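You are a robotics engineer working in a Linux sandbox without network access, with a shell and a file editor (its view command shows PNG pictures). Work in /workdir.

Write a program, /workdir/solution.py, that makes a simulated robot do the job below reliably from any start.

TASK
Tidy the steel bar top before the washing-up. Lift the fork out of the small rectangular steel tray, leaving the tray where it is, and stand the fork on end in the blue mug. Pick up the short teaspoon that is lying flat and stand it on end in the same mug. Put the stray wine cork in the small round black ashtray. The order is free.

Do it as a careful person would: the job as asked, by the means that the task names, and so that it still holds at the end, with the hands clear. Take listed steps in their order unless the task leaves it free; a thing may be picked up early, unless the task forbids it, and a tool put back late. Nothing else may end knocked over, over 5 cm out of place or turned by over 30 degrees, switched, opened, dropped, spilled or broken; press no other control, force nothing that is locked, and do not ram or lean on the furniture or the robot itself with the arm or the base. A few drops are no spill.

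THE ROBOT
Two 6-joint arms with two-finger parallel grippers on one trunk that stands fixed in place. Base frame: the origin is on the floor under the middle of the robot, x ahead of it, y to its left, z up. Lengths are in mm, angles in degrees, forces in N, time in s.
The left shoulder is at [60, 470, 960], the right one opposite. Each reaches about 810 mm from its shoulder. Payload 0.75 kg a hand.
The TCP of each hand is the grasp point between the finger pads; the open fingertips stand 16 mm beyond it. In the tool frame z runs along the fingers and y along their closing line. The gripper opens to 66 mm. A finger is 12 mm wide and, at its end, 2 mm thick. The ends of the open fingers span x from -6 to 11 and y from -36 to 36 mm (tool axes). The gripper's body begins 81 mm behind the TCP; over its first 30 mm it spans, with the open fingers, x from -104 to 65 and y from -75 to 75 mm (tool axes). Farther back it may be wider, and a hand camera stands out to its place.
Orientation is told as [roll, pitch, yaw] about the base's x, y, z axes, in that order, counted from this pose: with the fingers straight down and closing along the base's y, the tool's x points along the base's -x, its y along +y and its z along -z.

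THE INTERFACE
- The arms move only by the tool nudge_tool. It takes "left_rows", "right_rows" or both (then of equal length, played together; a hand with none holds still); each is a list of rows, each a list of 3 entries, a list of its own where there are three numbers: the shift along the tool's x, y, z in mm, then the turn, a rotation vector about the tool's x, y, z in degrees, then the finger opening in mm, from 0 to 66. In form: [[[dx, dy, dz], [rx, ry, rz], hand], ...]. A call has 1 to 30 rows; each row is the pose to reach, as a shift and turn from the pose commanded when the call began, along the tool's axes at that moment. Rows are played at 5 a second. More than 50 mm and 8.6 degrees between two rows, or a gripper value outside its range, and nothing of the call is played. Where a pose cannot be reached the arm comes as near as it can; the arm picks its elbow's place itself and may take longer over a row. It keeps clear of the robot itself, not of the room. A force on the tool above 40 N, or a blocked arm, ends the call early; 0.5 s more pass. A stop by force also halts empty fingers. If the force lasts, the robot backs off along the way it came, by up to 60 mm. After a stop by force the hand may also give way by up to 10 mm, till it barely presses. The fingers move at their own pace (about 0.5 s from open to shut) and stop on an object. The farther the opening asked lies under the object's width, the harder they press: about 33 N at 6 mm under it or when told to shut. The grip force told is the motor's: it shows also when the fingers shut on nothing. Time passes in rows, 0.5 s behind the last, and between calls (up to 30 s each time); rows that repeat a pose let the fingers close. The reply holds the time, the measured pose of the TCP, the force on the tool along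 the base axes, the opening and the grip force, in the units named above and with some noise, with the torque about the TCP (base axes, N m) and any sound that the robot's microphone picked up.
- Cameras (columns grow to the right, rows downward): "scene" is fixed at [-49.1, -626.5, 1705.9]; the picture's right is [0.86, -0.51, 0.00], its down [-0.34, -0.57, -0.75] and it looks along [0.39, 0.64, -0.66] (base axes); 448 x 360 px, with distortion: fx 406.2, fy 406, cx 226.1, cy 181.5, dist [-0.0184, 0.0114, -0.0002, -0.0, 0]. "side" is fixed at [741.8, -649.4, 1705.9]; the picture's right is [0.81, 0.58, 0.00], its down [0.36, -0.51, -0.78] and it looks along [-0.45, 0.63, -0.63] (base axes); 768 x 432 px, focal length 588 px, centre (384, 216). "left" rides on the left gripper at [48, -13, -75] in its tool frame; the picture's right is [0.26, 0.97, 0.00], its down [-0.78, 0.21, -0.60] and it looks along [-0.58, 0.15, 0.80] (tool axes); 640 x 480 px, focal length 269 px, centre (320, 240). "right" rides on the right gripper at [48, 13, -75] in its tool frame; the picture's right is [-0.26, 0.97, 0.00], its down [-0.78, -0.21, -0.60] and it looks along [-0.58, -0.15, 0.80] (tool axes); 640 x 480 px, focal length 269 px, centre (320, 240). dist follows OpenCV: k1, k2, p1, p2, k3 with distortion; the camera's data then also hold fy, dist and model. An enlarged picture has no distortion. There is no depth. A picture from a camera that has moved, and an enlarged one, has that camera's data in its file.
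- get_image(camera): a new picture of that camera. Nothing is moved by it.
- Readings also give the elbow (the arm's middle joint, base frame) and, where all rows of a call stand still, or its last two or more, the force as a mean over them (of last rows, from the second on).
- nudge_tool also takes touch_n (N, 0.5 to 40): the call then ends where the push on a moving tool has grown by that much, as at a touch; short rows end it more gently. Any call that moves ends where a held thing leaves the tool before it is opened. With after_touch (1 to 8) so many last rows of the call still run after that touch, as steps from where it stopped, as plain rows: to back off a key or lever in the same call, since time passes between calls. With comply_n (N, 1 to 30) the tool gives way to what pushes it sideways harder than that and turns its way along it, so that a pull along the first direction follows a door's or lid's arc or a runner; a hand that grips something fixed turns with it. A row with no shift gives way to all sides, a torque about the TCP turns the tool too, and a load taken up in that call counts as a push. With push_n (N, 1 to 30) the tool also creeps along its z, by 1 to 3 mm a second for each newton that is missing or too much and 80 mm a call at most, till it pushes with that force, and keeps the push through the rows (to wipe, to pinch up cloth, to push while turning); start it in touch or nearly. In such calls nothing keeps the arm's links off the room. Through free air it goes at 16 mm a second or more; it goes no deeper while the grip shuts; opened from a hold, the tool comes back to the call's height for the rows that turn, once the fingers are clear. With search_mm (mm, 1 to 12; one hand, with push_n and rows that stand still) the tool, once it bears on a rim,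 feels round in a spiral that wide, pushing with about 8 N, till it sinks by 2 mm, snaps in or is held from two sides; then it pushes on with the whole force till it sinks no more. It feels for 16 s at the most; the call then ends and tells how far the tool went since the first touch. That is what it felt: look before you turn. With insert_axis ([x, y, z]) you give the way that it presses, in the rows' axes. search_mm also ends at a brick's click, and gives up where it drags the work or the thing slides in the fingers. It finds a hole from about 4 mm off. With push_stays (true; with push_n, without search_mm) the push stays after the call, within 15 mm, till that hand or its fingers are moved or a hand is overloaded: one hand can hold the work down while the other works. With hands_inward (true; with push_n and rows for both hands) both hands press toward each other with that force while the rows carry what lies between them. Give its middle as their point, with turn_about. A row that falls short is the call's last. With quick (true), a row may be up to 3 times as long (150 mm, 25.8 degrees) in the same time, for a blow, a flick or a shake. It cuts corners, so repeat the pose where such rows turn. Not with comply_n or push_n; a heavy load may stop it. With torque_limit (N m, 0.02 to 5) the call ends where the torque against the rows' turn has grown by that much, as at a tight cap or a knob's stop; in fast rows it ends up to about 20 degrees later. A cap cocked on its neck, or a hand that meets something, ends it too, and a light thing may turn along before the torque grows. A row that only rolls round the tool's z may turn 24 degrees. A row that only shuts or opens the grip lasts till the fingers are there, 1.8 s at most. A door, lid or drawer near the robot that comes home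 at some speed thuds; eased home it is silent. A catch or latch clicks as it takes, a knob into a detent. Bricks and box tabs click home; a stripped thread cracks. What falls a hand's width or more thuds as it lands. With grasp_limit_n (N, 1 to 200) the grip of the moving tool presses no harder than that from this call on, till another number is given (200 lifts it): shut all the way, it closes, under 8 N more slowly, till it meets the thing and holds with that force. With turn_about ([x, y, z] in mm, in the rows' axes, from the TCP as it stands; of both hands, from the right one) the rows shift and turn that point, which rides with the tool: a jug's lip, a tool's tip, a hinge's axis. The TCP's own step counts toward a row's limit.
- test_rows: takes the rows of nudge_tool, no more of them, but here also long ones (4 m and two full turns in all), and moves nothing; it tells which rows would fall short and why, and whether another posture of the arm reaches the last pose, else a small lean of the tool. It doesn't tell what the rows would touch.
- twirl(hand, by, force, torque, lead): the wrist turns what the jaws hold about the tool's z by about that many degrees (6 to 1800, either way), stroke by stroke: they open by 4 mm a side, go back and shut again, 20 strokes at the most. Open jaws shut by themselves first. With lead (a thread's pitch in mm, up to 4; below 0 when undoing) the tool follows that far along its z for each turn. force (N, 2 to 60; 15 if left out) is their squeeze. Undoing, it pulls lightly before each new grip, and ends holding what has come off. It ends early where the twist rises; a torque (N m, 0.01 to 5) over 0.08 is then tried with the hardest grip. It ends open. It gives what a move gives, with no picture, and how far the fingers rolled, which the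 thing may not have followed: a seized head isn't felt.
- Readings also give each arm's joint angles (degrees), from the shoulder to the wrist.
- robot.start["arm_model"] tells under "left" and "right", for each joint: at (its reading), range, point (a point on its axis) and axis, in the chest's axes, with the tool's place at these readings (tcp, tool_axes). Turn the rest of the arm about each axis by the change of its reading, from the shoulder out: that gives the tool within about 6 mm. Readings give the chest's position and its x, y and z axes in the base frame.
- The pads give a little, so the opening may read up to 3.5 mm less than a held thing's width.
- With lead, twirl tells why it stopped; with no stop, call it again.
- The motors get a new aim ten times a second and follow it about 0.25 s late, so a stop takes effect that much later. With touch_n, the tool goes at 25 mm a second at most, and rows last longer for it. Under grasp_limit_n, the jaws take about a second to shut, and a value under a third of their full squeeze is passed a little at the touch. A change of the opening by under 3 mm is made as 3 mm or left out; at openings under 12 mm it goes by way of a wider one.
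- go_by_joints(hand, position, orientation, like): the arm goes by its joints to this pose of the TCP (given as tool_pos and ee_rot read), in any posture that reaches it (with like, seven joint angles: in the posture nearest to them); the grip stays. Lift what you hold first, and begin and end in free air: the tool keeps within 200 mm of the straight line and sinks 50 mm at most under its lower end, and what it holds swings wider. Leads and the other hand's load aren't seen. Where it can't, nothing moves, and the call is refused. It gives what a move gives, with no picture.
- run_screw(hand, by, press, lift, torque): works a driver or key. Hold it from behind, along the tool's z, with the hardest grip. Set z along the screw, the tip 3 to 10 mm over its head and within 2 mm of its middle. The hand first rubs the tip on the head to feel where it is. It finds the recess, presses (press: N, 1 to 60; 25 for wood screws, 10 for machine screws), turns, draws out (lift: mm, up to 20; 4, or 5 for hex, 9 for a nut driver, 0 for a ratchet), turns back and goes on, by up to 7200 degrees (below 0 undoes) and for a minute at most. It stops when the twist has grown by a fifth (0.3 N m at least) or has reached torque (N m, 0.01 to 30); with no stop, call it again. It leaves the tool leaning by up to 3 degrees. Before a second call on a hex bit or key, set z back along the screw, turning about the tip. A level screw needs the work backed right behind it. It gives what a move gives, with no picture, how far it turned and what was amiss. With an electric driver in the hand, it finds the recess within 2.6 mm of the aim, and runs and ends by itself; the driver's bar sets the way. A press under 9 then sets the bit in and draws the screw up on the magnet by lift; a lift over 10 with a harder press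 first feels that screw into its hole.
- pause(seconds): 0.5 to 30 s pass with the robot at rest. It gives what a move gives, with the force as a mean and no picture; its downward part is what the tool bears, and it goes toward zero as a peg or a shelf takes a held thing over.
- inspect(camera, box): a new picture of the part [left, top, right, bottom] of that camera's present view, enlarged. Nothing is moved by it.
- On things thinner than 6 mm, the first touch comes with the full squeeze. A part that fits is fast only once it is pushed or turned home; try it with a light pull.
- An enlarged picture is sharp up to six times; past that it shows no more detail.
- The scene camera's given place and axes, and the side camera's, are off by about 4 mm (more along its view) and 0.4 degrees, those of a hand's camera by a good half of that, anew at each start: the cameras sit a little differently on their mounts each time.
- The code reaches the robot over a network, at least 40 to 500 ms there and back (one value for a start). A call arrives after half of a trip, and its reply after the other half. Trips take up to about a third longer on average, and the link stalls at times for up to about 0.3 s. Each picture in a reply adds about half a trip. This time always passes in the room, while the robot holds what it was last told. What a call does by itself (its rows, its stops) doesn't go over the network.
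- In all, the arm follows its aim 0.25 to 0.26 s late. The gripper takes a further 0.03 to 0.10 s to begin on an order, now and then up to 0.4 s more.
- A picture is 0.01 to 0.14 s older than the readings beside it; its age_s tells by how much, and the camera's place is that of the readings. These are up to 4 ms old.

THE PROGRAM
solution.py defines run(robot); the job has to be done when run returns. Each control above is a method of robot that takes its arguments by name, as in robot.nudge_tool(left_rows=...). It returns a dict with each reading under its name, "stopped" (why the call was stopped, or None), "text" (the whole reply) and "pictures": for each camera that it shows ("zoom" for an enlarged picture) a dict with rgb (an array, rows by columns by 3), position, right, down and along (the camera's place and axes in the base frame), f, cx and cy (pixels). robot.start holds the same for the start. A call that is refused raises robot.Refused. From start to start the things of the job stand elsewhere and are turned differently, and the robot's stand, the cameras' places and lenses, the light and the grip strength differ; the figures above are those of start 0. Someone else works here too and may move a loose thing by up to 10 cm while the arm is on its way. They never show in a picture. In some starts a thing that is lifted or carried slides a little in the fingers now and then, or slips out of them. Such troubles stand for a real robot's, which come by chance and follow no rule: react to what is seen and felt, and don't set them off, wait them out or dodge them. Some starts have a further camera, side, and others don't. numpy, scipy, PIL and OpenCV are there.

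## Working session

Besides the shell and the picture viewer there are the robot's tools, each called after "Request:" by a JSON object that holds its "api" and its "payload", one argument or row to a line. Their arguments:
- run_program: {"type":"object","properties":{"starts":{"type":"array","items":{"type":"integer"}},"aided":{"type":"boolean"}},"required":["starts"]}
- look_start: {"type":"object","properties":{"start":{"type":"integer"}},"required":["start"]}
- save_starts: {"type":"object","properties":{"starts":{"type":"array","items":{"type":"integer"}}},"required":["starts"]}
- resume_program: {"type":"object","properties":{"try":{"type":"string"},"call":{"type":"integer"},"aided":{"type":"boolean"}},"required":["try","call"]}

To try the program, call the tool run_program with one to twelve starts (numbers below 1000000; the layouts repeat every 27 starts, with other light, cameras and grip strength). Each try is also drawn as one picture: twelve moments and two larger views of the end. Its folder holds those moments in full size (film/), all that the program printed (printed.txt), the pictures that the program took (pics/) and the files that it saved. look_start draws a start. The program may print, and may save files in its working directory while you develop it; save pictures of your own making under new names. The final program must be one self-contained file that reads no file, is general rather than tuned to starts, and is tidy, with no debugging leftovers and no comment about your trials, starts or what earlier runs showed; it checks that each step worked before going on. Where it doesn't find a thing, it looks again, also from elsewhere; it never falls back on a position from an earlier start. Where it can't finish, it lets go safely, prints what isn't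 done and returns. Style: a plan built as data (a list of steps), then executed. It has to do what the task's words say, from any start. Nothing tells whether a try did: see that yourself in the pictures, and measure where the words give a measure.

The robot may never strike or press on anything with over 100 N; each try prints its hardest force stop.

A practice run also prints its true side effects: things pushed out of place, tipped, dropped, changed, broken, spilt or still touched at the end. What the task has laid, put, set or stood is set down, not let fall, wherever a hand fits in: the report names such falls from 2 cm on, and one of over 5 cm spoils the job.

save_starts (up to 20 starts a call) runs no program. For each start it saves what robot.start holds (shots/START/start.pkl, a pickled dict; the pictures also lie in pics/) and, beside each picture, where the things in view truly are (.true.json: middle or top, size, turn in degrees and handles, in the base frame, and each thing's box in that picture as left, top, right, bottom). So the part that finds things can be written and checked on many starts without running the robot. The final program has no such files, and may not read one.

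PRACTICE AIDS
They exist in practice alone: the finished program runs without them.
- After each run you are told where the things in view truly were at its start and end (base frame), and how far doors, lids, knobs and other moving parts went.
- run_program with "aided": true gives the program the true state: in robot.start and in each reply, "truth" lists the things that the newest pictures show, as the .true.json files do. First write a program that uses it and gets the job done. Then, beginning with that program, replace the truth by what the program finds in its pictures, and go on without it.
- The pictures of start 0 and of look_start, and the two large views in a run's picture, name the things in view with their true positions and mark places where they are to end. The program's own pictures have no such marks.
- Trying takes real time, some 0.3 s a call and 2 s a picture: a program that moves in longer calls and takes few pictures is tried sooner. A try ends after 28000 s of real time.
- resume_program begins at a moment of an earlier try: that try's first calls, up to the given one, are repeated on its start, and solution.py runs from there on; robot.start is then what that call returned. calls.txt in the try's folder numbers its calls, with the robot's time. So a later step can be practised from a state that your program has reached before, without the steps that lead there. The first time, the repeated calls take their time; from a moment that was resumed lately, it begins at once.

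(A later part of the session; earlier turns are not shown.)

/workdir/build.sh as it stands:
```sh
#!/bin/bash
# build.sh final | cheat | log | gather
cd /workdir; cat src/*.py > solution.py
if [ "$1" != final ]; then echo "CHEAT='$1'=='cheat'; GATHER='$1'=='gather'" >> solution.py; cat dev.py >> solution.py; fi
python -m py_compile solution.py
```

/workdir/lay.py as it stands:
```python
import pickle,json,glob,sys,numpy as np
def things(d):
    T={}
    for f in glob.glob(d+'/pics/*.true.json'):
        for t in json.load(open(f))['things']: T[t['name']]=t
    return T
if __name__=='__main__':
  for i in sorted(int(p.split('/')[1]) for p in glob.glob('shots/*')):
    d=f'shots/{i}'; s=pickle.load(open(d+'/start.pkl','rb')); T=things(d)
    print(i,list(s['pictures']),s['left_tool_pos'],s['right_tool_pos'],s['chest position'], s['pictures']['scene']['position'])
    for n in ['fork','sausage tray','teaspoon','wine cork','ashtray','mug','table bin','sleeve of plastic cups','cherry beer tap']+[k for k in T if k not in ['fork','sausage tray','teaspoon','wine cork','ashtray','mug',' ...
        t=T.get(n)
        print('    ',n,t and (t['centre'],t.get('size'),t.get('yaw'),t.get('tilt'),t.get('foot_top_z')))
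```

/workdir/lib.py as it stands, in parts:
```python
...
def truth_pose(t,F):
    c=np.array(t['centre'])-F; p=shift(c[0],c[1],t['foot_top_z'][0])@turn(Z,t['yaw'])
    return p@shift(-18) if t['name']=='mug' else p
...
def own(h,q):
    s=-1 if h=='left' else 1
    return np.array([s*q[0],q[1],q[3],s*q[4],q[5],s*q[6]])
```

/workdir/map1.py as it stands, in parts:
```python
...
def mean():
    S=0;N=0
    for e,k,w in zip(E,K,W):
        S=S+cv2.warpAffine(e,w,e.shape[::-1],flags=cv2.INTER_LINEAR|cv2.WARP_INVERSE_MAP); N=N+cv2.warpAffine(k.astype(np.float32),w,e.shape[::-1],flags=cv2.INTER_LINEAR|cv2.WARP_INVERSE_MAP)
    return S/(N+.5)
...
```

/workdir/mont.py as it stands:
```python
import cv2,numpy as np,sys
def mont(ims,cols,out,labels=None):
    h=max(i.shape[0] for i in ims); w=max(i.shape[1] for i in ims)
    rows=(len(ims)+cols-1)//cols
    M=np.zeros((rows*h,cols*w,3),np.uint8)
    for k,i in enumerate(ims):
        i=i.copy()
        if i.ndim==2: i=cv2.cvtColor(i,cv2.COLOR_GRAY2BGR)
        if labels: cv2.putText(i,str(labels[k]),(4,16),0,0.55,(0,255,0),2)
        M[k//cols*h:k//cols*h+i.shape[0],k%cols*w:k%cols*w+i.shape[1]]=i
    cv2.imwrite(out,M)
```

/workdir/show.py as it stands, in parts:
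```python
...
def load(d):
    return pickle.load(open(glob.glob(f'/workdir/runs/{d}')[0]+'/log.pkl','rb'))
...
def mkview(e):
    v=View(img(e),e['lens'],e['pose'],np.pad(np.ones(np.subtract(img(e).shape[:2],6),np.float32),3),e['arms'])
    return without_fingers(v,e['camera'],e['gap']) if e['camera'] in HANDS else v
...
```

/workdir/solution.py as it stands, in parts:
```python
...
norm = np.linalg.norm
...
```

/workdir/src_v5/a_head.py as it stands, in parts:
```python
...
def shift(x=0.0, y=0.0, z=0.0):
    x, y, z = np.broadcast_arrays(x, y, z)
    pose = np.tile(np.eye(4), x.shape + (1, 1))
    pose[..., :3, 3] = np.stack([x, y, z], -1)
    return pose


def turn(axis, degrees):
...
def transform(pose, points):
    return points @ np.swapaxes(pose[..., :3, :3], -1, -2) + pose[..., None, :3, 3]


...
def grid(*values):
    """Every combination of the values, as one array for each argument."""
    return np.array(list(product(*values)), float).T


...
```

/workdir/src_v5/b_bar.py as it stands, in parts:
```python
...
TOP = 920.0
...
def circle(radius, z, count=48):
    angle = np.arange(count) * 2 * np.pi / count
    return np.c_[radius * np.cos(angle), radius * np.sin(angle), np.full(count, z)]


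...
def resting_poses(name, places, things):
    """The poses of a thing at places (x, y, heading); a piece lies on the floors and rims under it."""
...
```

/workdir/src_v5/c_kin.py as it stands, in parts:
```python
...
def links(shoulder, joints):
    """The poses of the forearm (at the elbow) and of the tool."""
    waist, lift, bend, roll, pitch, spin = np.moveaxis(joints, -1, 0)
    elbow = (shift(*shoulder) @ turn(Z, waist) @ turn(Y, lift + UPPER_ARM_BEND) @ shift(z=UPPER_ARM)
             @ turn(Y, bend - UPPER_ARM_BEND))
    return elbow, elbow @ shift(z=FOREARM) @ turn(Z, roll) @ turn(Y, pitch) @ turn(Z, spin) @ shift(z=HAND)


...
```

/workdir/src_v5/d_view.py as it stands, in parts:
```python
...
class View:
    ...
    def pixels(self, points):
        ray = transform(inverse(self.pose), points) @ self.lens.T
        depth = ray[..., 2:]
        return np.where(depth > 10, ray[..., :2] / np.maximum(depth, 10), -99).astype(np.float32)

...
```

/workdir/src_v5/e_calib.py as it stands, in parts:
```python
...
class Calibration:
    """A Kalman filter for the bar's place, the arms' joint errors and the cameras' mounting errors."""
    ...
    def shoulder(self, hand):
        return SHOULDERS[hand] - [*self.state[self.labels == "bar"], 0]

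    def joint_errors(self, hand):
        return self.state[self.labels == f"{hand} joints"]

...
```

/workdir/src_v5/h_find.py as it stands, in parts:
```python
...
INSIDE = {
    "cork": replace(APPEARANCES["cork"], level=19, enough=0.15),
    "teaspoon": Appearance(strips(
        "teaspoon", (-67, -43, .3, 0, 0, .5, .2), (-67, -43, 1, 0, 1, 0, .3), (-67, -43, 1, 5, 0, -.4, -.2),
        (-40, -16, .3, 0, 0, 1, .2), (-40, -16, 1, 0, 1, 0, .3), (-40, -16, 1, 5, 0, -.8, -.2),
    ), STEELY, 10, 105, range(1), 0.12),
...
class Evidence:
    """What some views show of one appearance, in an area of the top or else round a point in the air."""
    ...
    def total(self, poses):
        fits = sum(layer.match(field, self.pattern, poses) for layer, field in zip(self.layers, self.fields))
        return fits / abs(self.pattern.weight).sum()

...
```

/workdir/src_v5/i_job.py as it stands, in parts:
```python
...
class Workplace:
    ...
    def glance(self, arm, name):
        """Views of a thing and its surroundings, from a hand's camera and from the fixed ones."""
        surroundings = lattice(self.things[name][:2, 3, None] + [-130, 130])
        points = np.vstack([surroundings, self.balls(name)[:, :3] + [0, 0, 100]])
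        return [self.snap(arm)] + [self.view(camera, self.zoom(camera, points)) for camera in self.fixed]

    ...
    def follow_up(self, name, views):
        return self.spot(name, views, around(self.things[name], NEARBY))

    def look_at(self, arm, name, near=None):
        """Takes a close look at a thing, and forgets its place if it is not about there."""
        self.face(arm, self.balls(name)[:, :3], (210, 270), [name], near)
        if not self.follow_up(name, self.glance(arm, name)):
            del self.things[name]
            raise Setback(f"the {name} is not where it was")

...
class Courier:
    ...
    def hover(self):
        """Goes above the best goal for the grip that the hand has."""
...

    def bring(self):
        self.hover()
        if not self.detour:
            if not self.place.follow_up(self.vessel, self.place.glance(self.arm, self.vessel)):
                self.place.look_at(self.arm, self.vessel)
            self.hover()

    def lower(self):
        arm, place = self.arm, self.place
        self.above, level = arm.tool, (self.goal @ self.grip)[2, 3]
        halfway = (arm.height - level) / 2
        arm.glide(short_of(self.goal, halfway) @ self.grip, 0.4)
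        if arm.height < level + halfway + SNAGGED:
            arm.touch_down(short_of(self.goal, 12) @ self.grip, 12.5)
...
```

```bash
cd /workdir; cat lib.py; cat > t52.py <<'E'
from show import *
def toolat(L,i):
    c=L['calls'][i]; h=c['steps'][0]; cal=Calibration(); cal.state=c['state']
    return h,links(cal.shoulder(h),own(h,c['reply'][h+'_joint angles'])+cal.joint_errors(h))[1]
for d in sorted(sum([glob.glob('/workdir/runs/'+g) for g in sys.argv[1:]],[])):
    try: L=pickle.load(open(d+'/log.pkl','rb'))
    except Exception: continue
    F=L.get('F')
    if F is None: continue
    F=F-[2,1.3,0]
    C=L['calls']
    tk=[i for i,c in enumerate(C) if c['phase']=='take cork' and c['steps'] is not None]
    lw=[i for i,c in enumerate(C) if c['phase']=='lower cork' and c['steps'] is not None]
    br=[i for i,c in enumerate(C) if c['phase']=='bring cork' and c['steps'] is not None]
    if not tk or not lw: continue
    def tr(i,n):
        for c in C[i::-1]:
            if n in c['truth']: return np.array(c['truth'][n]['centre'])-F,c['truth'][n]
    h,Tg=toolat(L,tk[-2]); ld=C[br[-1]]['load'][h]; P=ld[1]
    det=[e for e in L['detects'] if e['name']=='cork' and e['call']<=tk[-2] and e['result'] is not None][-1]
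    ax=det['result'][:3,0]
    c0=tr(det['call']-1,'cork')[0]
    a=(det['result'][:3,3]-c0)@ax
    b=((Tg@P)[:3,3]-det['result'][:3,3])@ax
    _,Tb=toolat(L,br[-1]); Pb=Tb@P@shift(z=11); cb,tb=tr(br[-1],'cork'); inh=(cb-Pb[:3,3])@Pb[:3,:3]
    da=[e for e in L['detects'] if e['name']=='ashtray' and e['call']<=lw[0] and e['result'] is not None][-1]
    A=tr(br[-1],'ashtray')[0]
    ea=(da['result'][:3,3]-A)@Pb[:3,:3]
    k=len(lw)-1
    while k>0 and lw[k-1]==lw[k]-1: k-=1
    _,Tl=toolat(L,lw[k]); Pl=Tl@P@shift(z=11); el=(Pl[:3,3]-da['result'][:3,3])@Pl[:3,:3]
    cl,tl=tr(lw[k],'cork'); off=(cl-tr(lw[k],'ashtray')[0])@Pl[:3,:3]
    _,Tl2=toolat(L,lw[k+1]); Pl2=Tl2@P@shift(z=11); el2=(Pl2[:3,3]-da['result'][:3,3])@Pl[:3,:3]
    cl2,tl2=tr(lw[k+1],'cork'); off2=(cl2-tr(lw[k+1],'ashtray')[0])@Pl[:3,:3]
    ce,te=tr(len(C)-1,'cork')
    print(f"{os.path.basename(d):12s} {h[0]} det {a:5.1f} tool {b:5.1f} | inhand {inh[0]:5.1f} {inh[1]:5.1f} {inh[2]:5.1f} tilt {tb['tilt']:4.0f} | ashdet {ea[0]:5.1f} {ea[1]:5.1f} | tool {el[0]:5.1f} {el[1]:5.1f} true {off[0]:5.1f} {off[1]:5.1f} z {cl[2]:.0f} | tool {el2[0]:5.1f} {el2[1]:5.1f} true {off2[0]:5.1f} {off2[1]:5.1f} z {cl2[2]:.0f} | end z {ce[2]:.0f}")
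E
python3 t52.py '01[1-8]*'
```

```text
import glob,pickle,time,sys,os
os.environ.setdefault('OMP_NUM_THREADS','1'); os.environ.setdefault('OPENBLAS_NUM_THREADS','1')
exec(compile(''.join(open(f).read() for f in sorted(glob.glob('/workdir/src/*.py'))),'/workdir/all.py','exec'))
open('/workdir/all.py','w').write(''.join(open(f).read() for f in sorted(glob.glob('/workdir/src/*.py'))))
from mont import mont
from itertools import groupby
import lay
np.set_printoptions(suppress=True,linewidth=170,precision=1)
NM={'table bin':'bin','sleeve of plastic cups':'cups','mug':'mug','ashtray':'ashtray','sausage tray':'tray','wine cork':'cork','teaspoon':'teaspoon','fork':'fork'}
def truth_pose(t,F):
    c=np.array(t['centre'])-F; p=shift(c[0],c[1],t['foot_top_z'][0])@turn(Z,t['yaw'])
    return p@shift(-18) if t['name']=='mug' else p
def layout(i):
    T=lay.things(f'/workdir/shots/{i}'); F=np.array(T['fork']['centre'])*[1,1,0]
    th={NM[k]:truth_pose(t,F) for k,t in T.items() if k in NM}
    th.setdefault('bin',shift(195,335,920)); th.setdefault('tray',shift(0,0,920)@turn(Z,145)); return F,th
def own(h,q):
    s=-1 if h=='left' else 1
    return np.array([s*q[0],q[1],q[3],s*q[4],q[5],s*q[6]])Traceback (most recent call last):
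  File "/workdir/t52.py", line 19, in <module>
    h,Tg=toolat(L,tk[-2]); ld=C[br[-1]]['load'][h]; P=ld[1]
                                ~~^^^^
IndexError: list index out of range
```

```bash
cd /workdir; sed -i 's/    if not tk or not lw: continue/    if not tk or len(lw)<2 or not br: continue/' t52.py; sed -i "s/br=\[i for i,c in enumerate(C) if c\['phase'\]=='bring cork' and c\['steps'\] is not None\]/br=[i for i,c in enumerate(C) if c['phase']=='bring cork' and c['steps'] is not None and c['load'][c['steps'][0]]]/" t52.py; python3 t52.py '01[1-8]*'
```

```text
012_start19  l det  -1.2 tool  -1.6 | inhand   2.8   0.4  -0.5 tilt    2 | ashdet  -1.2   0.6 | tool  -0.3  -0.1 true   0.7   1.6 z 961 | tool   0.6  -0.1 true   2.1   2.2 z 950 | end z 939
012_start22  l det  -1.3 tool   2.7 | inhand  -2.0   0.6  -2.9 tilt   15 | ashdet   0.5  -0.9 | tool  -0.3   7.8 true  -1.9   8.0 z 961 | tool  -0.9   5.1 true  -1.8   5.2 z 944 | end z 939
012_start23  l det  -0.8 tool   1.4 | inhand  -2.5   1.3  -1.8 tilt   25 | ashdet  -0.6  -0.9 | tool  -0.6   6.4 true  -3.7   6.9 z 960 | tool  -0.1   5.7 true  -3.3   6.4 z 949 | end z 939
012_start26  l det  -1.7 tool  -0.5 | inhand   2.3   1.7  -1.2 tilt    3 | ashdet  -0.8   0.4 | tool   0.3   0.5 true   2.1   1.9 z 960 | tool  -1.7  -0.9 true   0.1   1.0 z 951 | end z 939
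012_start27  l det  -0.3 tool   1.7 | inhand  -2.6  -0.9  -1.2 tilt  174 | ashdet   1.9  -0.1 | tool  -1.7  -1.1 true  -1.9  -2.1 z 957 | tool   0.3   0.6 true  -0.0  -0.0 z 949 | end z 939
012_start28  l det  -0.2 tool   0.9 | inhand  -0.6  -0.1   2.6 tilt  165 | ashdet  -0.4  -1.8 | tool   0.1   0.8 true  -0.2  -2.2 z 965 | tool   0.1   0.0 true   0.3  -3.1 z 953 | end z 939
013_start29  l det  -1.9 tool  -0.8 | inhand   3.0   0.4  -2.8 tilt   11 | ashdet  -1.1   1.1 | tool   0.1   0.5 true   2.0   2.2 z 962 | tool   0.5   0.1 true   1.3   1.5 z 953 | end z 939
013_start30  l det  -3.3 tool   1.9 | inhand   2.6   0.3  -1.9 tilt    3 | ashdet   3.5  -2.6 | tool  -0.1   0.1 true   5.6  -2.4 z 959 | tool   0.1   0.3 true   5.6  -2.4 z 949 | end z 939
013_start31  l det  -1.3 tool  -2.9 | inhand   4.4   0.6  -3.4 tilt   12 | ashdet  -0.3  -4.2 | tool   1.6   7.0 true   5.7   3.1 z 960 | tool  -1.0   6.3 true   2.9   2.4 z 948 | end z 939
013_start32  l det  -1.6 tool  -0.6 | inhand  -0.7  -1.0  -4.3 tilt  141 | ashdet  -0.7  -2.6 | tool  -0.7   7.0 true  -2.2   3.6 z 956 | tool   0.7   4.6 true  -0.9   1.2 z 944 | end z 939
013_start33  l det  -1.9 tool  -0.4 | inhand   1.3   2.1  -1.1 tilt    4 | ashdet  -1.4   0.4 | tool  -2.0  -0.2 true  -1.4   1.4 z 961 | tool  -0.8  -0.4 true  -0.0   1.4 z 950 | end z 939
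013_start34  l det  -0.0 tool  -1.2 | inhand   1.2  -2.1  -4.0 tilt   31 | ashdet  -4.7  -4.3 | tool  -1.0   7.5 true  -4.5   1.8 z 957 | tool  -0.1   4.9 true  -4.1  -1.0 z 946 | end z 939
013_start35  l det   0.1 tool   1.7 | inhand  -0.7  -0.9  -1.6 tilt    2 | ashdet  -0.5  -0.2 | tool  -0.8  -0.0 true  -1.7  -1.5 z 969 | tool   0.9   1.1 true   0.0  -0.0 z 958 | end z 939
013_start36  l det   1.6 tool  -0.6 | inhand  -1.8  -0.5  -2.3 tilt   10 | ashdet   0.2   0.2 | tool  -0.2  -1.1 true  -1.4  -2.5 z 962 | tool   0.4   0.2 true  -0.7  -1.3 z 948 | end z 939
013_start37  l det   0.8 tool  -0.6 | inhand  -1.7  -0.8   1.3 tilt   12 | ashdet  -0.0  -2.0 | tool   0.6  -0.1 true   0.3  -2.2 z 962 | tool  -0.5   0.1 true  -1.3  -0.7 z 951 | end z 939
013_start38  l det   2.7 tool  -0.0 | inhand  -4.4  -3.0  -3.7 tilt    4 | ashdet  -0.3   0.4 | tool   0.7   0.6 true  -3.9  -2.9 z 956 | tool  -0.2  -1.4 true  -5.0  -4.9 z 948 | end z 939
013_start39  l det  -0.5 tool   0.5 | inhand  -3.0   0.7  -0.8 tilt    4 | ashdet   2.3  -2.1 | tool   1.6   0.1 true  -0.1  -1.1 z 963 | tool  -1.0  -0.6 true  -2.3  -1.9 z 949 | end z 939
013_start40  l det   0.3 tool  -0.2 | inhand   0.8   1.5  -2.0 tilt   11 | ashdet  -0.3   0.2 | tool  -1.5   0.2 true  -1.2   1.0 z 960 | tool  -0.0   0.2 true  -0.2   2.0 z 949 | end z 939
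014_start23  l det   1.0 tool   1.6 | inhand  -5.0   1.4  -2.1 tilt   24 | ashdet  -0.2  -0.8 | tool  -1.2   7.2 true  -5.0   7.2 z 958 | tool   0.2   5.6 true  -5.0   5.7 z 950 | end z 939
014_start26  l det  -1.8 tool   0.9 | inhand   1.7   1.3  -0.6 tilt    7 | ashdet  -1.2   0.4 | tool  -0.9  -0.3 true  -0.2   1.0 z 959 | tool   0.7  -0.7 true   0.9   1.1 z 951 | end z 939
014_start27  l det  -0.6 tool  -0.7 | inhand   4.4   0.6   1.1 tilt    3 | ashdet   0.6  -0.1 | tool   1.1  -1.6 true   5.4  -1.7 z 962 | tool   0.2   1.1 true   4.7   1.2 z 953 | end z 939
014_start28  l det  -2.1 tool  -1.0 | inhand   1.2   1.6  -5.1 tilt   10 | ashdet   1.9  -2.8 | tool   0.1   6.4 true   2.8   4.9 z 958 | tool   0.7   5.0 true   3.2   3.5 z 945 | end z 939
014_start32  l det  -1.4 tool  -4.9 | inhand   4.8  -1.2  -5.2 tilt   12 | ashdet  -0.3  -2.5 | tool   0.9   6.8 true   5.5   3.7 z 957 | tool  -0.9   4.8 true   3.2   1.9 z 945 | end z 939
014_start34  l det   1.7 tool  -4.4 | inhand   1.2  -0.4   0.2 tilt    9 | ashdet  -1.1  -3.3 | tool   2.0   9.3 true   2.3   5.5 z 962 | tool  -0.6   5.1 true   0.0   1.6 z 951 | end z 939
014_start35  l det  -0.3 tool   0.2 | inhand  -0.3  -1.3  -0.5 tilt    6 | ashdet  -0.4  -0.1 | tool  -2.3  -1.6 true  -2.5  -2.8 z 959 | tool   0.3   1.6 true   0.0  -0.1 z 950 | end z 939
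014_start40  l det  -0.6 tool   1.0 | inhand  -1.0   1.2  -1.7 tilt   12 | ashdet  -1.1   0.1 | tool   0.0  -0.5 true  -1.9   1.0 z 961 | tool  -0.4  -0.5 true  -1.9   2.0 z 948 | end z 939
016_start44  l det  -1.3 tool   1.1 | inhand   0.4  -0.1   1.2 tilt    1 | ashdet   1.5   1.2 | tool   0.8   1.4 true   1.9   1.9 z 965 | tool   0.3  -0.9 true   0.9  -0.0 z 951 | end z 939
016_start50  l det  -0.6 tool  -0.2 | inhand   0.5   0.2  -0.5 tilt   58 | ashdet   0.4   2.1 | tool  -2.1  -1.1 true  -0.3   0.9 z 962 | tool  -0.8  -0.3 true   0.7   1.2 z 951 | end z 939
016_start51  l det  -1.0 tool   1.6 | inhand  -0.9   0.4  -3.9 tilt    3 | ashdet  -1.8   1.0 | tool  -0.8   0.7 true  -3.1   2.2 z 957 | tool  -0.2  -0.5 true  -3.0   1.1 z 947 | end z 939
018_start53  l det  -2.1 tool   1.6 | inhand   0.3   1.6  -1.8 tilt   10 | ashdet   0.1   0.4 | tool   1.3  -1.5 true   1.1   0.9 z 959 | tool   0.4  -0.1 true   0.1   2.0 z 949 | end z 939
018_start63  l det   0.7 tool  -1.1 | inhand  -0.2   3.9  -3.0 tilt    7 | ashdet  -6.5  -3.5 | tool   0.2   0.3 true  -7.0   1.2 z 960 | tool  -0.2  -0.2 true  -8.0   0.2 z 948 | end z 939
```

```bash
cd /workdir; cat > t53.py <<'E'
from show import *
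for d in sorted(sum([glob.glob('/workdir/runs/'+g) for g in sys.argv[1:]],[])):
    try: L=pickle.load(open(d+'/log.pkl','rb'))
    except Exception: continue
    F=L.get('F')
    if F is None: continue
    F=F-[2,1.3,0]
    out=[]
    for e in L['detects']:
        if e['name']=='ashtray' and e['result'] is not None and e['truth']:
            er=e['result'][:2,3]-(np.array(e['truth']['centre'])-F)[:2]
            out.append(f"{e['phase'][:4]} {er[0]:5.1f} {er[1]:5.1f}")
    print(os.path.basename(d),' | '.join(out[:7]))
E
python3 t53.py '01[1-8]*'
cat > t54.py <<'E'
from show import *
L=load(sys.argv[1]); F=L['F']-[2,1.3,0]
ims=[]
for e in L['detects']:
    if e['name']=='ashtray' and e['result'] is not None and e['phase'] in('bring cork','lower cork'):
        T=truth_pose(e['truth'],F)
        for n in e['views']:
            v=mkview(L['views'][n]); im=np.uint8(255*(v.rgb[...,::-1]/255.)**0.5).copy()
            px=v.pixels(transform(T,circle(39,28))); c=px.mean(0); r=np.ptp(px,axis=0).max()*0.8
            s=480/(2*r); M=np.array([[s,0,240-s*c[0]],[0,s,240-s*c[1]]]); im=cv2.warpAffine(im,M,(480,480))
            for P,col in((T,(0,255,0)),(e['result'],(0,0,255))):
                for p in v.pixels(transform(P,circle(39,27,36)))*s+M[:,2]: cv2.circle(im,tuple(int(x) for x in p),2,col,-1)
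            ims.append(im)
k=len(ims)//2
cv2.imwrite('v/a.png',np.vstack([np.hstack(ims[:k]),np.hstack(ims[k:2*k])]))
E
python3 t54.py 018_start63
```

```text
011_start18 surv  -0.1   0.1 | carr   0.8   0.2 | conf  -0.8   0.1
011_start19 surv  -1.5   1.0 | carr  -1.7   1.0 | conf  -1.4   0.7
011_start20 surv  -0.9  -0.0 | carr   1.5  -2.2 | conf  -1.8   0.4
011_start21 surv  -1.1  -0.6 | carr  -1.7   1.0 | conf  -1.4  -0.0
011_start22 surv  -1.3   0.3 | carr  -0.1   1.8 | conf  -2.9   1.4
011_start23 surv  -1.2   1.0 | carr  -1.7   0.2 | conf  -1.4   1.9
011_start24 surv   1.0  -2.1 | carr   0.1  -1.5 | conf   0.4   0.9
011_start25 surv  -0.0   0.4 | carr   0.2   0.9 | conf   0.6   0.4
011_start26 surv  -0.3   0.9 | carr  -1.1   0.0 | conf  -1.7   0.7
012_start19 surv  -1.5   0.7 | brin  -1.3  -0.0 | lowe  -0.7   0.3 | conf  -1.9   1.0
012_start22 surv  -1.4   0.6 | brin  -1.2   1.1 | lowe   1.7  -0.2 | conf  -3.0   1.1
012_start23 surv  -1.3   0.9 | brin  -1.6   0.2 | lowe  -1.5   0.9 | conf  -1.0   1.8 | surv  -1.4   1.3 | surv  -1.6   1.7 | surv  -0.5   1.8
012_start26 surv  -0.1   1.0 | brin  -0.8   0.3 | lowe  -0.8  -2.4 | conf  -1.6   1.0 | surv  -0.4   1.0 | surv  -0.6   1.1 | surv  -0.4   1.0
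012_start27 surv   0.4   0.5 | brin  -2.0   0.0 | lowe  -1.0   1.5 | conf  -0.2  -1.3
012_start28 surv  -0.6   1.0 | brin   1.2   1.4 | lowe   2.5   0.6 | conf  -0.2   1.1
013_start29 surv   0.1  -0.5 | brin  -1.5  -0.0 | lowe  -1.2  -1.4 | conf  -1.2   1.3
013_start30 surv   0.1   0.9 | brin   0.6   4.3 | lowe  -1.0  -0.6 | conf   0.2   1.8 | surv  -0.5   0.5
013_start31 surv   0.8   0.9 | brin  -0.9   1.4 | conf  -0.0   1.5
013_start32 surv  -0.7   0.3 | brin  -0.6   0.1 | lowe   0.9  -2.4 | conf  -1.1   1.4
013_start33 surv  -0.9  -2.0 | brin  -1.2  -0.7 | lowe   0.6  -1.1 | conf  -0.4  -0.3
013_start34 surv   0.2  -1.1 | brin   0.3   5.1 | conf  -1.3  -0.8 | surv  -0.5  -1.1
013_start35 surv  -1.0   0.7 | brin   0.5   0.1 | lowe   0.6  -0.2 | conf  -0.9   1.0
013_start36 surv   0.4  -0.2 | brin  -0.2  -0.2 | lowe   1.6  -0.7 | conf   0.5  -0.4
013_start37 surv  -0.4   1.3 | brin  -0.4   1.8 | lowe  -1.6   0.1 | conf  -0.8   2.7
013_start38 surv  -0.6   0.5 | brin   0.0  -0.5 | lowe   1.1  -1.2 | conf  -0.3   1.3
013_start39 surv  -1.2   1.0 | brin  -3.2  -0.3 | lowe  -2.1  -0.9 | conf  -1.2   0.7
013_start40 surv  -1.0  -0.3 | brin  -0.2   0.1 | lowe   2.0  -1.1 | conf  -2.0   1.0
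014_start23 surv  -1.1   1.1 | brin  -1.3   0.6 | lowe  -0.2   0.7 | conf  -0.6   1.5
014_start26 surv  -0.0   0.9 | brin  -1.2   0.4 | lowe  -0.7  -1.1 | conf  -1.0   0.6
014_start27 surv  -0.0   0.4 | brin   0.2   0.4 | lowe   1.4  -0.3 | conf  -0.7   0.6
014_start28 surv  -0.4   0.8 | brin   1.8   0.6 | lowe   0.9  -0.2 | conf   2.4   0.2
014_start32 surv  -0.8   0.3 | brin  -0.3   0.0 | lowe  -0.1  -2.2 | conf  -1.0   1.6
014_start34 surv   0.1  -1.1 | brin  -1.4   0.1 | lowe  -0.5  -0.1 | conf   0.4  -0.7 | surv   0.1  -1.4
014_start35 surv  -0.7   0.2 | brin   0.4  -0.0 | lowe   2.7  -1.8 | conf  -0.9   0.3
014_start40 surv  -1.0  -0.2 | brin  -1.1   0.1 | lowe  -1.7  -0.8 | conf  -0.7   1.3
016_start44 surv  -0.7  -0.8 | brin  -1.0   1.6 | lowe   1.1   1.2 | conf  -2.5   0.1 | surv  -1.9  -0.8 | surv  -1.9  -0.6
016_start50 surv  -1.8   1.0 | brin  -0.9   0.3 | lowe   0.8  -1.2 | conf  -1.4   0.6 | surv  -2.3   1.0 | surv  -1.9   0.7 | surv  -1.8   1.1
016_start51 surv  -1.2   0.6 | brin  -1.8   0.7 | lowe   0.5  -1.2 | conf   0.2   1.6
018_start53 surv  -0.5   1.2 | brin   0.1   0.4 | lowe   1.1  -2.0 | conf  -1.7   2.7
018_start63 surv  -0.8   0.8 | brin  -3.5   6.4 | conf  -1.7   0.8
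```

View /workdir/v/a.png

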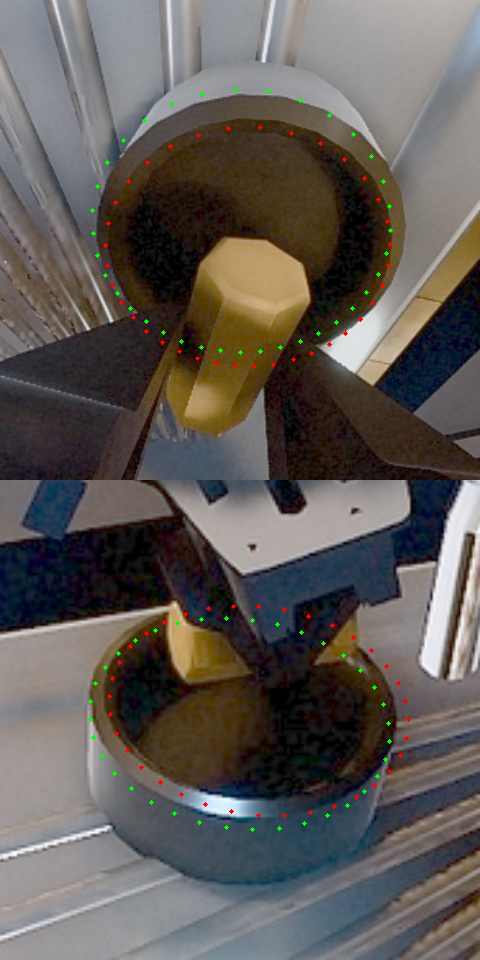

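```bash
cd /workdir; cat > t55.py <<'E'
from show import *
for d in sorted(sum([glob.glob('/workdir/runs/'+g) for g in sys.argv[1:]],[])):
    try: L=pickle.load(open(d+'/log.pkl','rb'))
    except Exception: continue
    F=L.get('F')
    if F is None: continue
    F=F-[2,1.3,0]
    out=[]
    for e in L['detects']:
        if e['name']=='mug' and e['result'] is not None and e['truth']:
            er=e['result'][:2,3]-truth_pose(e['truth'],F)[:2,3]
            out.append(f"{e['phase'][:2]} {er[0]:4.1f} {er[1]:4.1f}")
    print(os.path.basename(d),' | '.join(out[1:9]))
E
python3 t55.py '01[2-8]*'
cat > t56.py <<'E'
from show import *
x,y,spin=grid(range(-18,19,3),range(-15,16,3),range(0,180,10))
P=turn(Z,spin)@shift(x,y)
poses=shift(z=-TOP)@resting_poses('cork',np.c_[P[:,:2,3],spin],{'ashtray':shift(z=TOP)})
print(len(poses),np.unique(np.round(poses[:,2,3])))
flat=poses[:,2,3]<9
for d in sorted(sum([glob.glob('/workdir/runs/'+g) for g in sys.argv[1:]],[])):
    try: L=pickle.load(open(d+'/log.pkl','rb'))
    except Exception: continue
    for e in L.get('insides',[]):
        if e['name']!='cork': continue
        views=[mkview(L['views'][n]) for n in e['views']]
        E=Evidence(INSIDE['cork'],views,e['things'],point=e['vessel'][:3,3]+[0,0,19])
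        t=E.total(e['vessel']@poses); k=t.argmax()
        print(os.path.basename(d),len(views),'flat %.3f prop %.3f'%(t[flat].max(),t[~flat].max()),'z',poses[k,2,3],x[k],y[k],'true',e['truth']['cork']['centre'][2])
E
python3 t56.py '01[2-8]*'
```

```text
012_start19 su -0.1  0.9 | br  0.7  0.6 | lo  0.8  0.7 | co  0.6  0.5 | br  0.6  0.3 | lo  1.0  0.3 | co  0.1  0.6
012_start22 su  0.2  0.1 | br  0.1  0.2 | lo  0.5 -0.2 | co -0.0  0.6 | br  0.1  0.3 | lo  0.3  0.4 | co  0.2  0.1
012_start23 su  0.1  0.9 | br  0.2  1.6 | lo  0.9  1.8 | co  0.2  0.9 | br  0.6  2.0 | lo -0.1  1.8 | co  0.0  1.5 | co -0.2  1.4
012_start26 su -2.3  0.8 | br -2.3  0.8 | lo -1.8  0.9 | co -2.1  0.7 | br -1.5  0.6 | lo -2.0  0.5 | co -2.2  0.6 | co -2.5  0.6
012_start27 su -1.8  1.2 | br -1.4  0.6 | lo -1.5  0.6 | co -1.8  1.8 | br -1.6  0.9 | lo -0.7  0.5 | co -0.9  1.4
012_start28 su  0.8  0.7 | br  0.4  0.3 | lo  0.6  0.1 | co  0.3 -0.2 | br  0.6  0.1 | lo  0.2  0.4 | co  1.1  0.6
013_start29 su  0.7  0.2 | br  1.4 -0.3 | lo  2.2 -0.0 | co  0.6  0.4 | br  1.3 -0.2 | lo  1.5 -0.6 | co  0.7  0.4
013_start30 su -0.7  0.2 | su -0.5  0.5 | br -0.2  0.2 | lo -0.5 -0.4 | co  0.2 -0.1 | br -0.1 -0.4 | lo  0.2 -1.4 | co -0.5  0.4
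013_start31 su  0.9  1.2 | br  1.0  1.3 | lo  1.5  1.4 | co  1.1  0.8 | br  1.5  1.4 | lo  1.3  1.7 | co  0.8  1.2
013_start32 su -0.7  1.8 | br -0.8  3.0 | lo -1.1  1.3 | co -1.7  2.6 | br -1.0  2.7 | lo -2.2  4.2 | co -1.0  2.2 | co -1.6  2.2
013_start33 su -0.6 -0.4 | br -1.1  0.3 | lo -2.0  0.9 | co -1.7  0.1 | br -2.1  0.2 | lo -2.2  0.5 | co -1.7 -0.0
013_start34 su -0.2  0.9 | su -0.2  0.9 | br -0.1  0.2 | lo  0.1 -0.8 | co -0.4 -0.1 | br -0.1  0.4 | lo  0.1  0.7 | co -0.6  0.8
013_start35 su -0.6  0.1 | br -0.8  0.3 | lo -0.6 -0.1 | co -0.4  0.1 | br -0.6  0.0 | lo -0.7 -0.5 | co -0.3 -0.2 | co -0.9  0.3
013_start36 su -1.4 -0.6 | br -1.1 -1.3 | lo -0.9 -2.5 | co -0.9 -0.8 | co -1.5 -0.7 | co -1.2 -0.6 | br -1.5 -0.7 | lo -1.5 -2.1
013_start37 su -0.0  1.5 | br  0.4  1.6 | lo  0.3  1.3 | co  0.7  0.7 | br  0.4  1.2 | lo  0.5 -1.5 | co -0.1  1.1
013_start38 su -0.9  0.7 | br -1.0  0.7 | lo -0.5  0.9 | co -0.7  1.0 | br -0.6  0.8 | lo -1.1  0.8 | co -0.6  0.9
013_start39 su -1.6 -0.2 | br -1.7  0.0 | lo -1.2  0.4 | co -1.8  0.2 | br -1.7  0.7 | lo -3.5  0.3 | co -1.7  0.2
013_start40 su  0.4  1.2 | br  0.3  1.0 | lo  2.8  1.6 | co  0.5  0.7 | br  0.8  0.8 | lo  0.7  0.3 | co  0.7  0.9
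014_start23 su  0.4  0.9 | br  0.6  1.7 | lo  0.2  1.9 | co  0.6  1.2 | br  0.5  1.9 | lo  0.4  2.4 | co  0.1  1.3
014_start26 su -2.4  0.9 | br -2.3  0.7 | lo -2.0  0.9 | co -2.1  0.8 | br -1.7 -0.3 | lo -1.7  0.7 | co -2.4  0.7
014_start27 su -1.8  1.2 | br -1.5  0.8 | lo -1.5  0.8 | co -1.6  1.4 | br -1.6  0.7 | lo -1.8  0.6 | co -1.3  1.7
014_start28 su  1.0  0.7 | br  0.3  0.2 | lo  0.2  2.6 | co  0.3 -0.0 | br  0.8  0.6 | lo  0.6 -0.5 | co  0.8  0.9
014_start32 su -0.4  1.8 | br -0.6  2.5 | lo -0.7  1.8 | co -1.5  2.9 | br -1.5  3.1 | lo -1.3  2.7 | co -0.8  2.7 | co -0.8  2.5
014_start34 su -0.3  0.8 | su -0.1  0.9 | br -0.2  0.4 | lo -0.0 -0.2 | co -0.3  0.0 | br  0.2  0.4 | br  0.2  0.1 | lo -0.1 -0.1
014_start35 su -0.4 -0.0 | br -0.7  0.0 | lo -0.7 -0.2 | co -0.2  0.0 | br -0.3 -0.1 | lo -0.4 -0.7 | co -0.1 -0.3
014_start40 su  0.7  0.9 | br  0.4  0.8 | lo  2.9  1.5 | co  0.5  0.5 | br  0.8  0.7 | lo  0.6 -0.0 | co  0.0  1.1
016_start44 su -0.8  0.9 | su -0.4  0.7 | br -0.2  0.9 | lo -0.3  0.9 | co -0.3  0.6 | co -0.6  0.4 | co -0.4  0.6 | su -0.6  0.7
016_start50 su -0.5  1.3 | su -0.5  1.2 | br -0.3  1.4 | lo -0.1  1.9 | co -0.4  1.5 | co -0.5  1.4 | co -0.1  1.2 | su -0.5  1.0
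016_start51 su -0.3  0.5 | br  0.2  0.8 | lo  1.0  0.6 | co -0.1  0.2 | br -0.5  0.6 | lo  0.4  0.0 | co  0.1  1.0
018_start53 su -1.9  1.0 | br -1.2  1.1 | lo -0.3  1.2 | co -1.5  0.9 | br -0.8  0.2 | lo -1.3  0.1 | co -2.2  0.9
018_start63 su -1.0 -0.1 | br -1.0 -0.4 | lo -0.6  0.2 | co -0.8 -0.2 | br -1.0 -0.2 | lo -0.9  0.3 | co -0.4  0.2
2574 [ 8. 20. 21. 22. 23. 24.]
012_start19 3 flat 0.732 prop 0.601 z 8.0 0.0 0.0 true 939.0
012_start22 3 flat 0.795 prop 0.522 z 8.0 -3.0 3.0 true 939.0
012_start23 3 flat 0.693 prop 0.560 z 8.0 -3.0 6.0 true 939.0
012_start26 3 flat 0.831 prop 0.564 z 8.0 0.0 -3.0 true 939.0
012_start27 3 flat 0.760 prop 0.688 z 8.0 -3.0 -3.0 true 939.0
012_start28 3 flat 0.483 prop 0.453 z 8.0 0.0 6.0 true 939.0
013_start29 3 flat 0.581 prop 0.430 z 8.0 0.0 3.0 true 939.0
013_start30 3 flat 0.783 prop 0.562 z 8.0 9.0 0.0 true 939.0
013_start31 3 flat 0.868 prop 0.650 z 8.0 -3.0 0.0 true 939.0
013_start32 3 flat 0.785 prop 0.588 z 8.0 3.0 3.0 true 939.0
013_start33 3 flat 0.828 prop 0.569 z 8.0 0.0 0.0 true 939.0
013_start34 3 flat 0.543 prop 0.431 z 8.0 9.0 3.0 true 939.0
013_start35 3 flat 0.693 prop 0.513 z 8.0 3.0 0.0 true 939.0
013_start36 3 flat 0.680 prop 0.479 z 8.0 -3.0 -3.0 true 939.0
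013_start37 3 flat 0.733 prop 0.456 z 8.0 0.0 -6.0 true 939.0
013_start38 3 flat 0.865 prop 0.607 z 8.0 -6.0 -3.0 true 939.0
013_start39 3 flat 0.752 prop 0.488 z 8.0 3.0 0.0 true 939.0
013_start40 3 flat 0.670 prop 0.467 z 8.0 -3.0 0.0 true 939.0
014_start23 3 flat 0.692 prop 0.607 z 8.0 -6.0 3.0 true 939.0
014_start26 3 flat 0.825 prop 0.608 z 8.0 0.0 -9.0 true 939.0
014_start27 3 flat 0.712 prop 0.579 z 8.0 0.0 0.0 true 939.0
014_start28 3 flat 0.524 prop 0.559 z 20.27200378155976 15.0 3.0 true 939.0
014_start32 3 flat 0.738 prop 0.543 z 8.0 -3.0 0.0 true 939.0
014_start34 3 flat 0.753 prop 0.522 z 8.0 0.0 3.0 true 939.0
014_start35 3 flat 0.696 prop 0.546 z 8.0 3.0 0.0 true 939.0
014_start40 3 flat 0.486 prop 0.460 z 8.0 -3.0 -6.0 true 939.0
016_start44 3 flat 0.867 prop 0.509 z 8.0 0.0 0.0 true 939.0
016_start50 3 flat 0.676 prop 0.545 z 8.0 0.0 -3.0 true 939.0
016_start51 3 flat 0.669 prop 0.586 z 8.0 -6.0 0.0 true 939.0
018_start53 3 flat 0.756 prop 0.522 z 8.0 -3.0 0.0 true 939.0
018_start63 3 flat 0.743 prop 0.653 z 8.0 9.0 0.0 true 939.0
```

```bash
cd /workdir; python3 - <<'E'
p='src/i_job.py'; s=open(p).read()
old='''    def bring(self):
        self.hover()
        if not self.detour:
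            if not self.place.follow_up(self.vessel, self.place.glance(self.arm, self.vessel)):
                self.place.look_at(self.arm, self.vessel)
            self.hover()
'''
new='''    def bring(self):
        place = self.place
        self.hover()
        if self.detour:
            return
        expected = place.things[self.vessel]
        if not place.follow_up(self.vessel, place.glance(self.arm, self.vessel)):
            place.look_at(self.arm, self.vessel)
        drift = (place.things[self.vessel] - expected)[:3, 3]
        if norm(drift) < 10:       # the load hides part of the vessel, so the earlier sight counts as much
            place.things[self.vessel] = shift(*drift / 2) @ expected
        self.hover()
'''
assert old in s; open(p,'w').write(s.replace(old,new))
E
./build.sh final; diff final_v2.py solution.py
```

```text
1423a1424,1433
>         place = self.place
>         self.hover()
>         if self.detour:
>             return
>         expected = place.things[self.vessel]
>         if not place.follow_up(self.vessel, place.glance(self.arm, self.vessel)):
>             place.look_at(self.arm, self.vessel)
>         drift = (place.things[self.vessel] - expected)[:3, 3]
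>         if norm(drift) < 10:       # the load hides part of the vessel, so the earlier sight counts as much
>             place.things[self.vessel] = shift(*drift / 2) @ expected
1425,1428d1434
<         if not self.detour:
<             if not self.place.follow_up(self.vessel, self.place.glance(self.arm, self.vessel)):
<                 self.place.look_at(self.arm, self.vessel)
<             self.hover()
```

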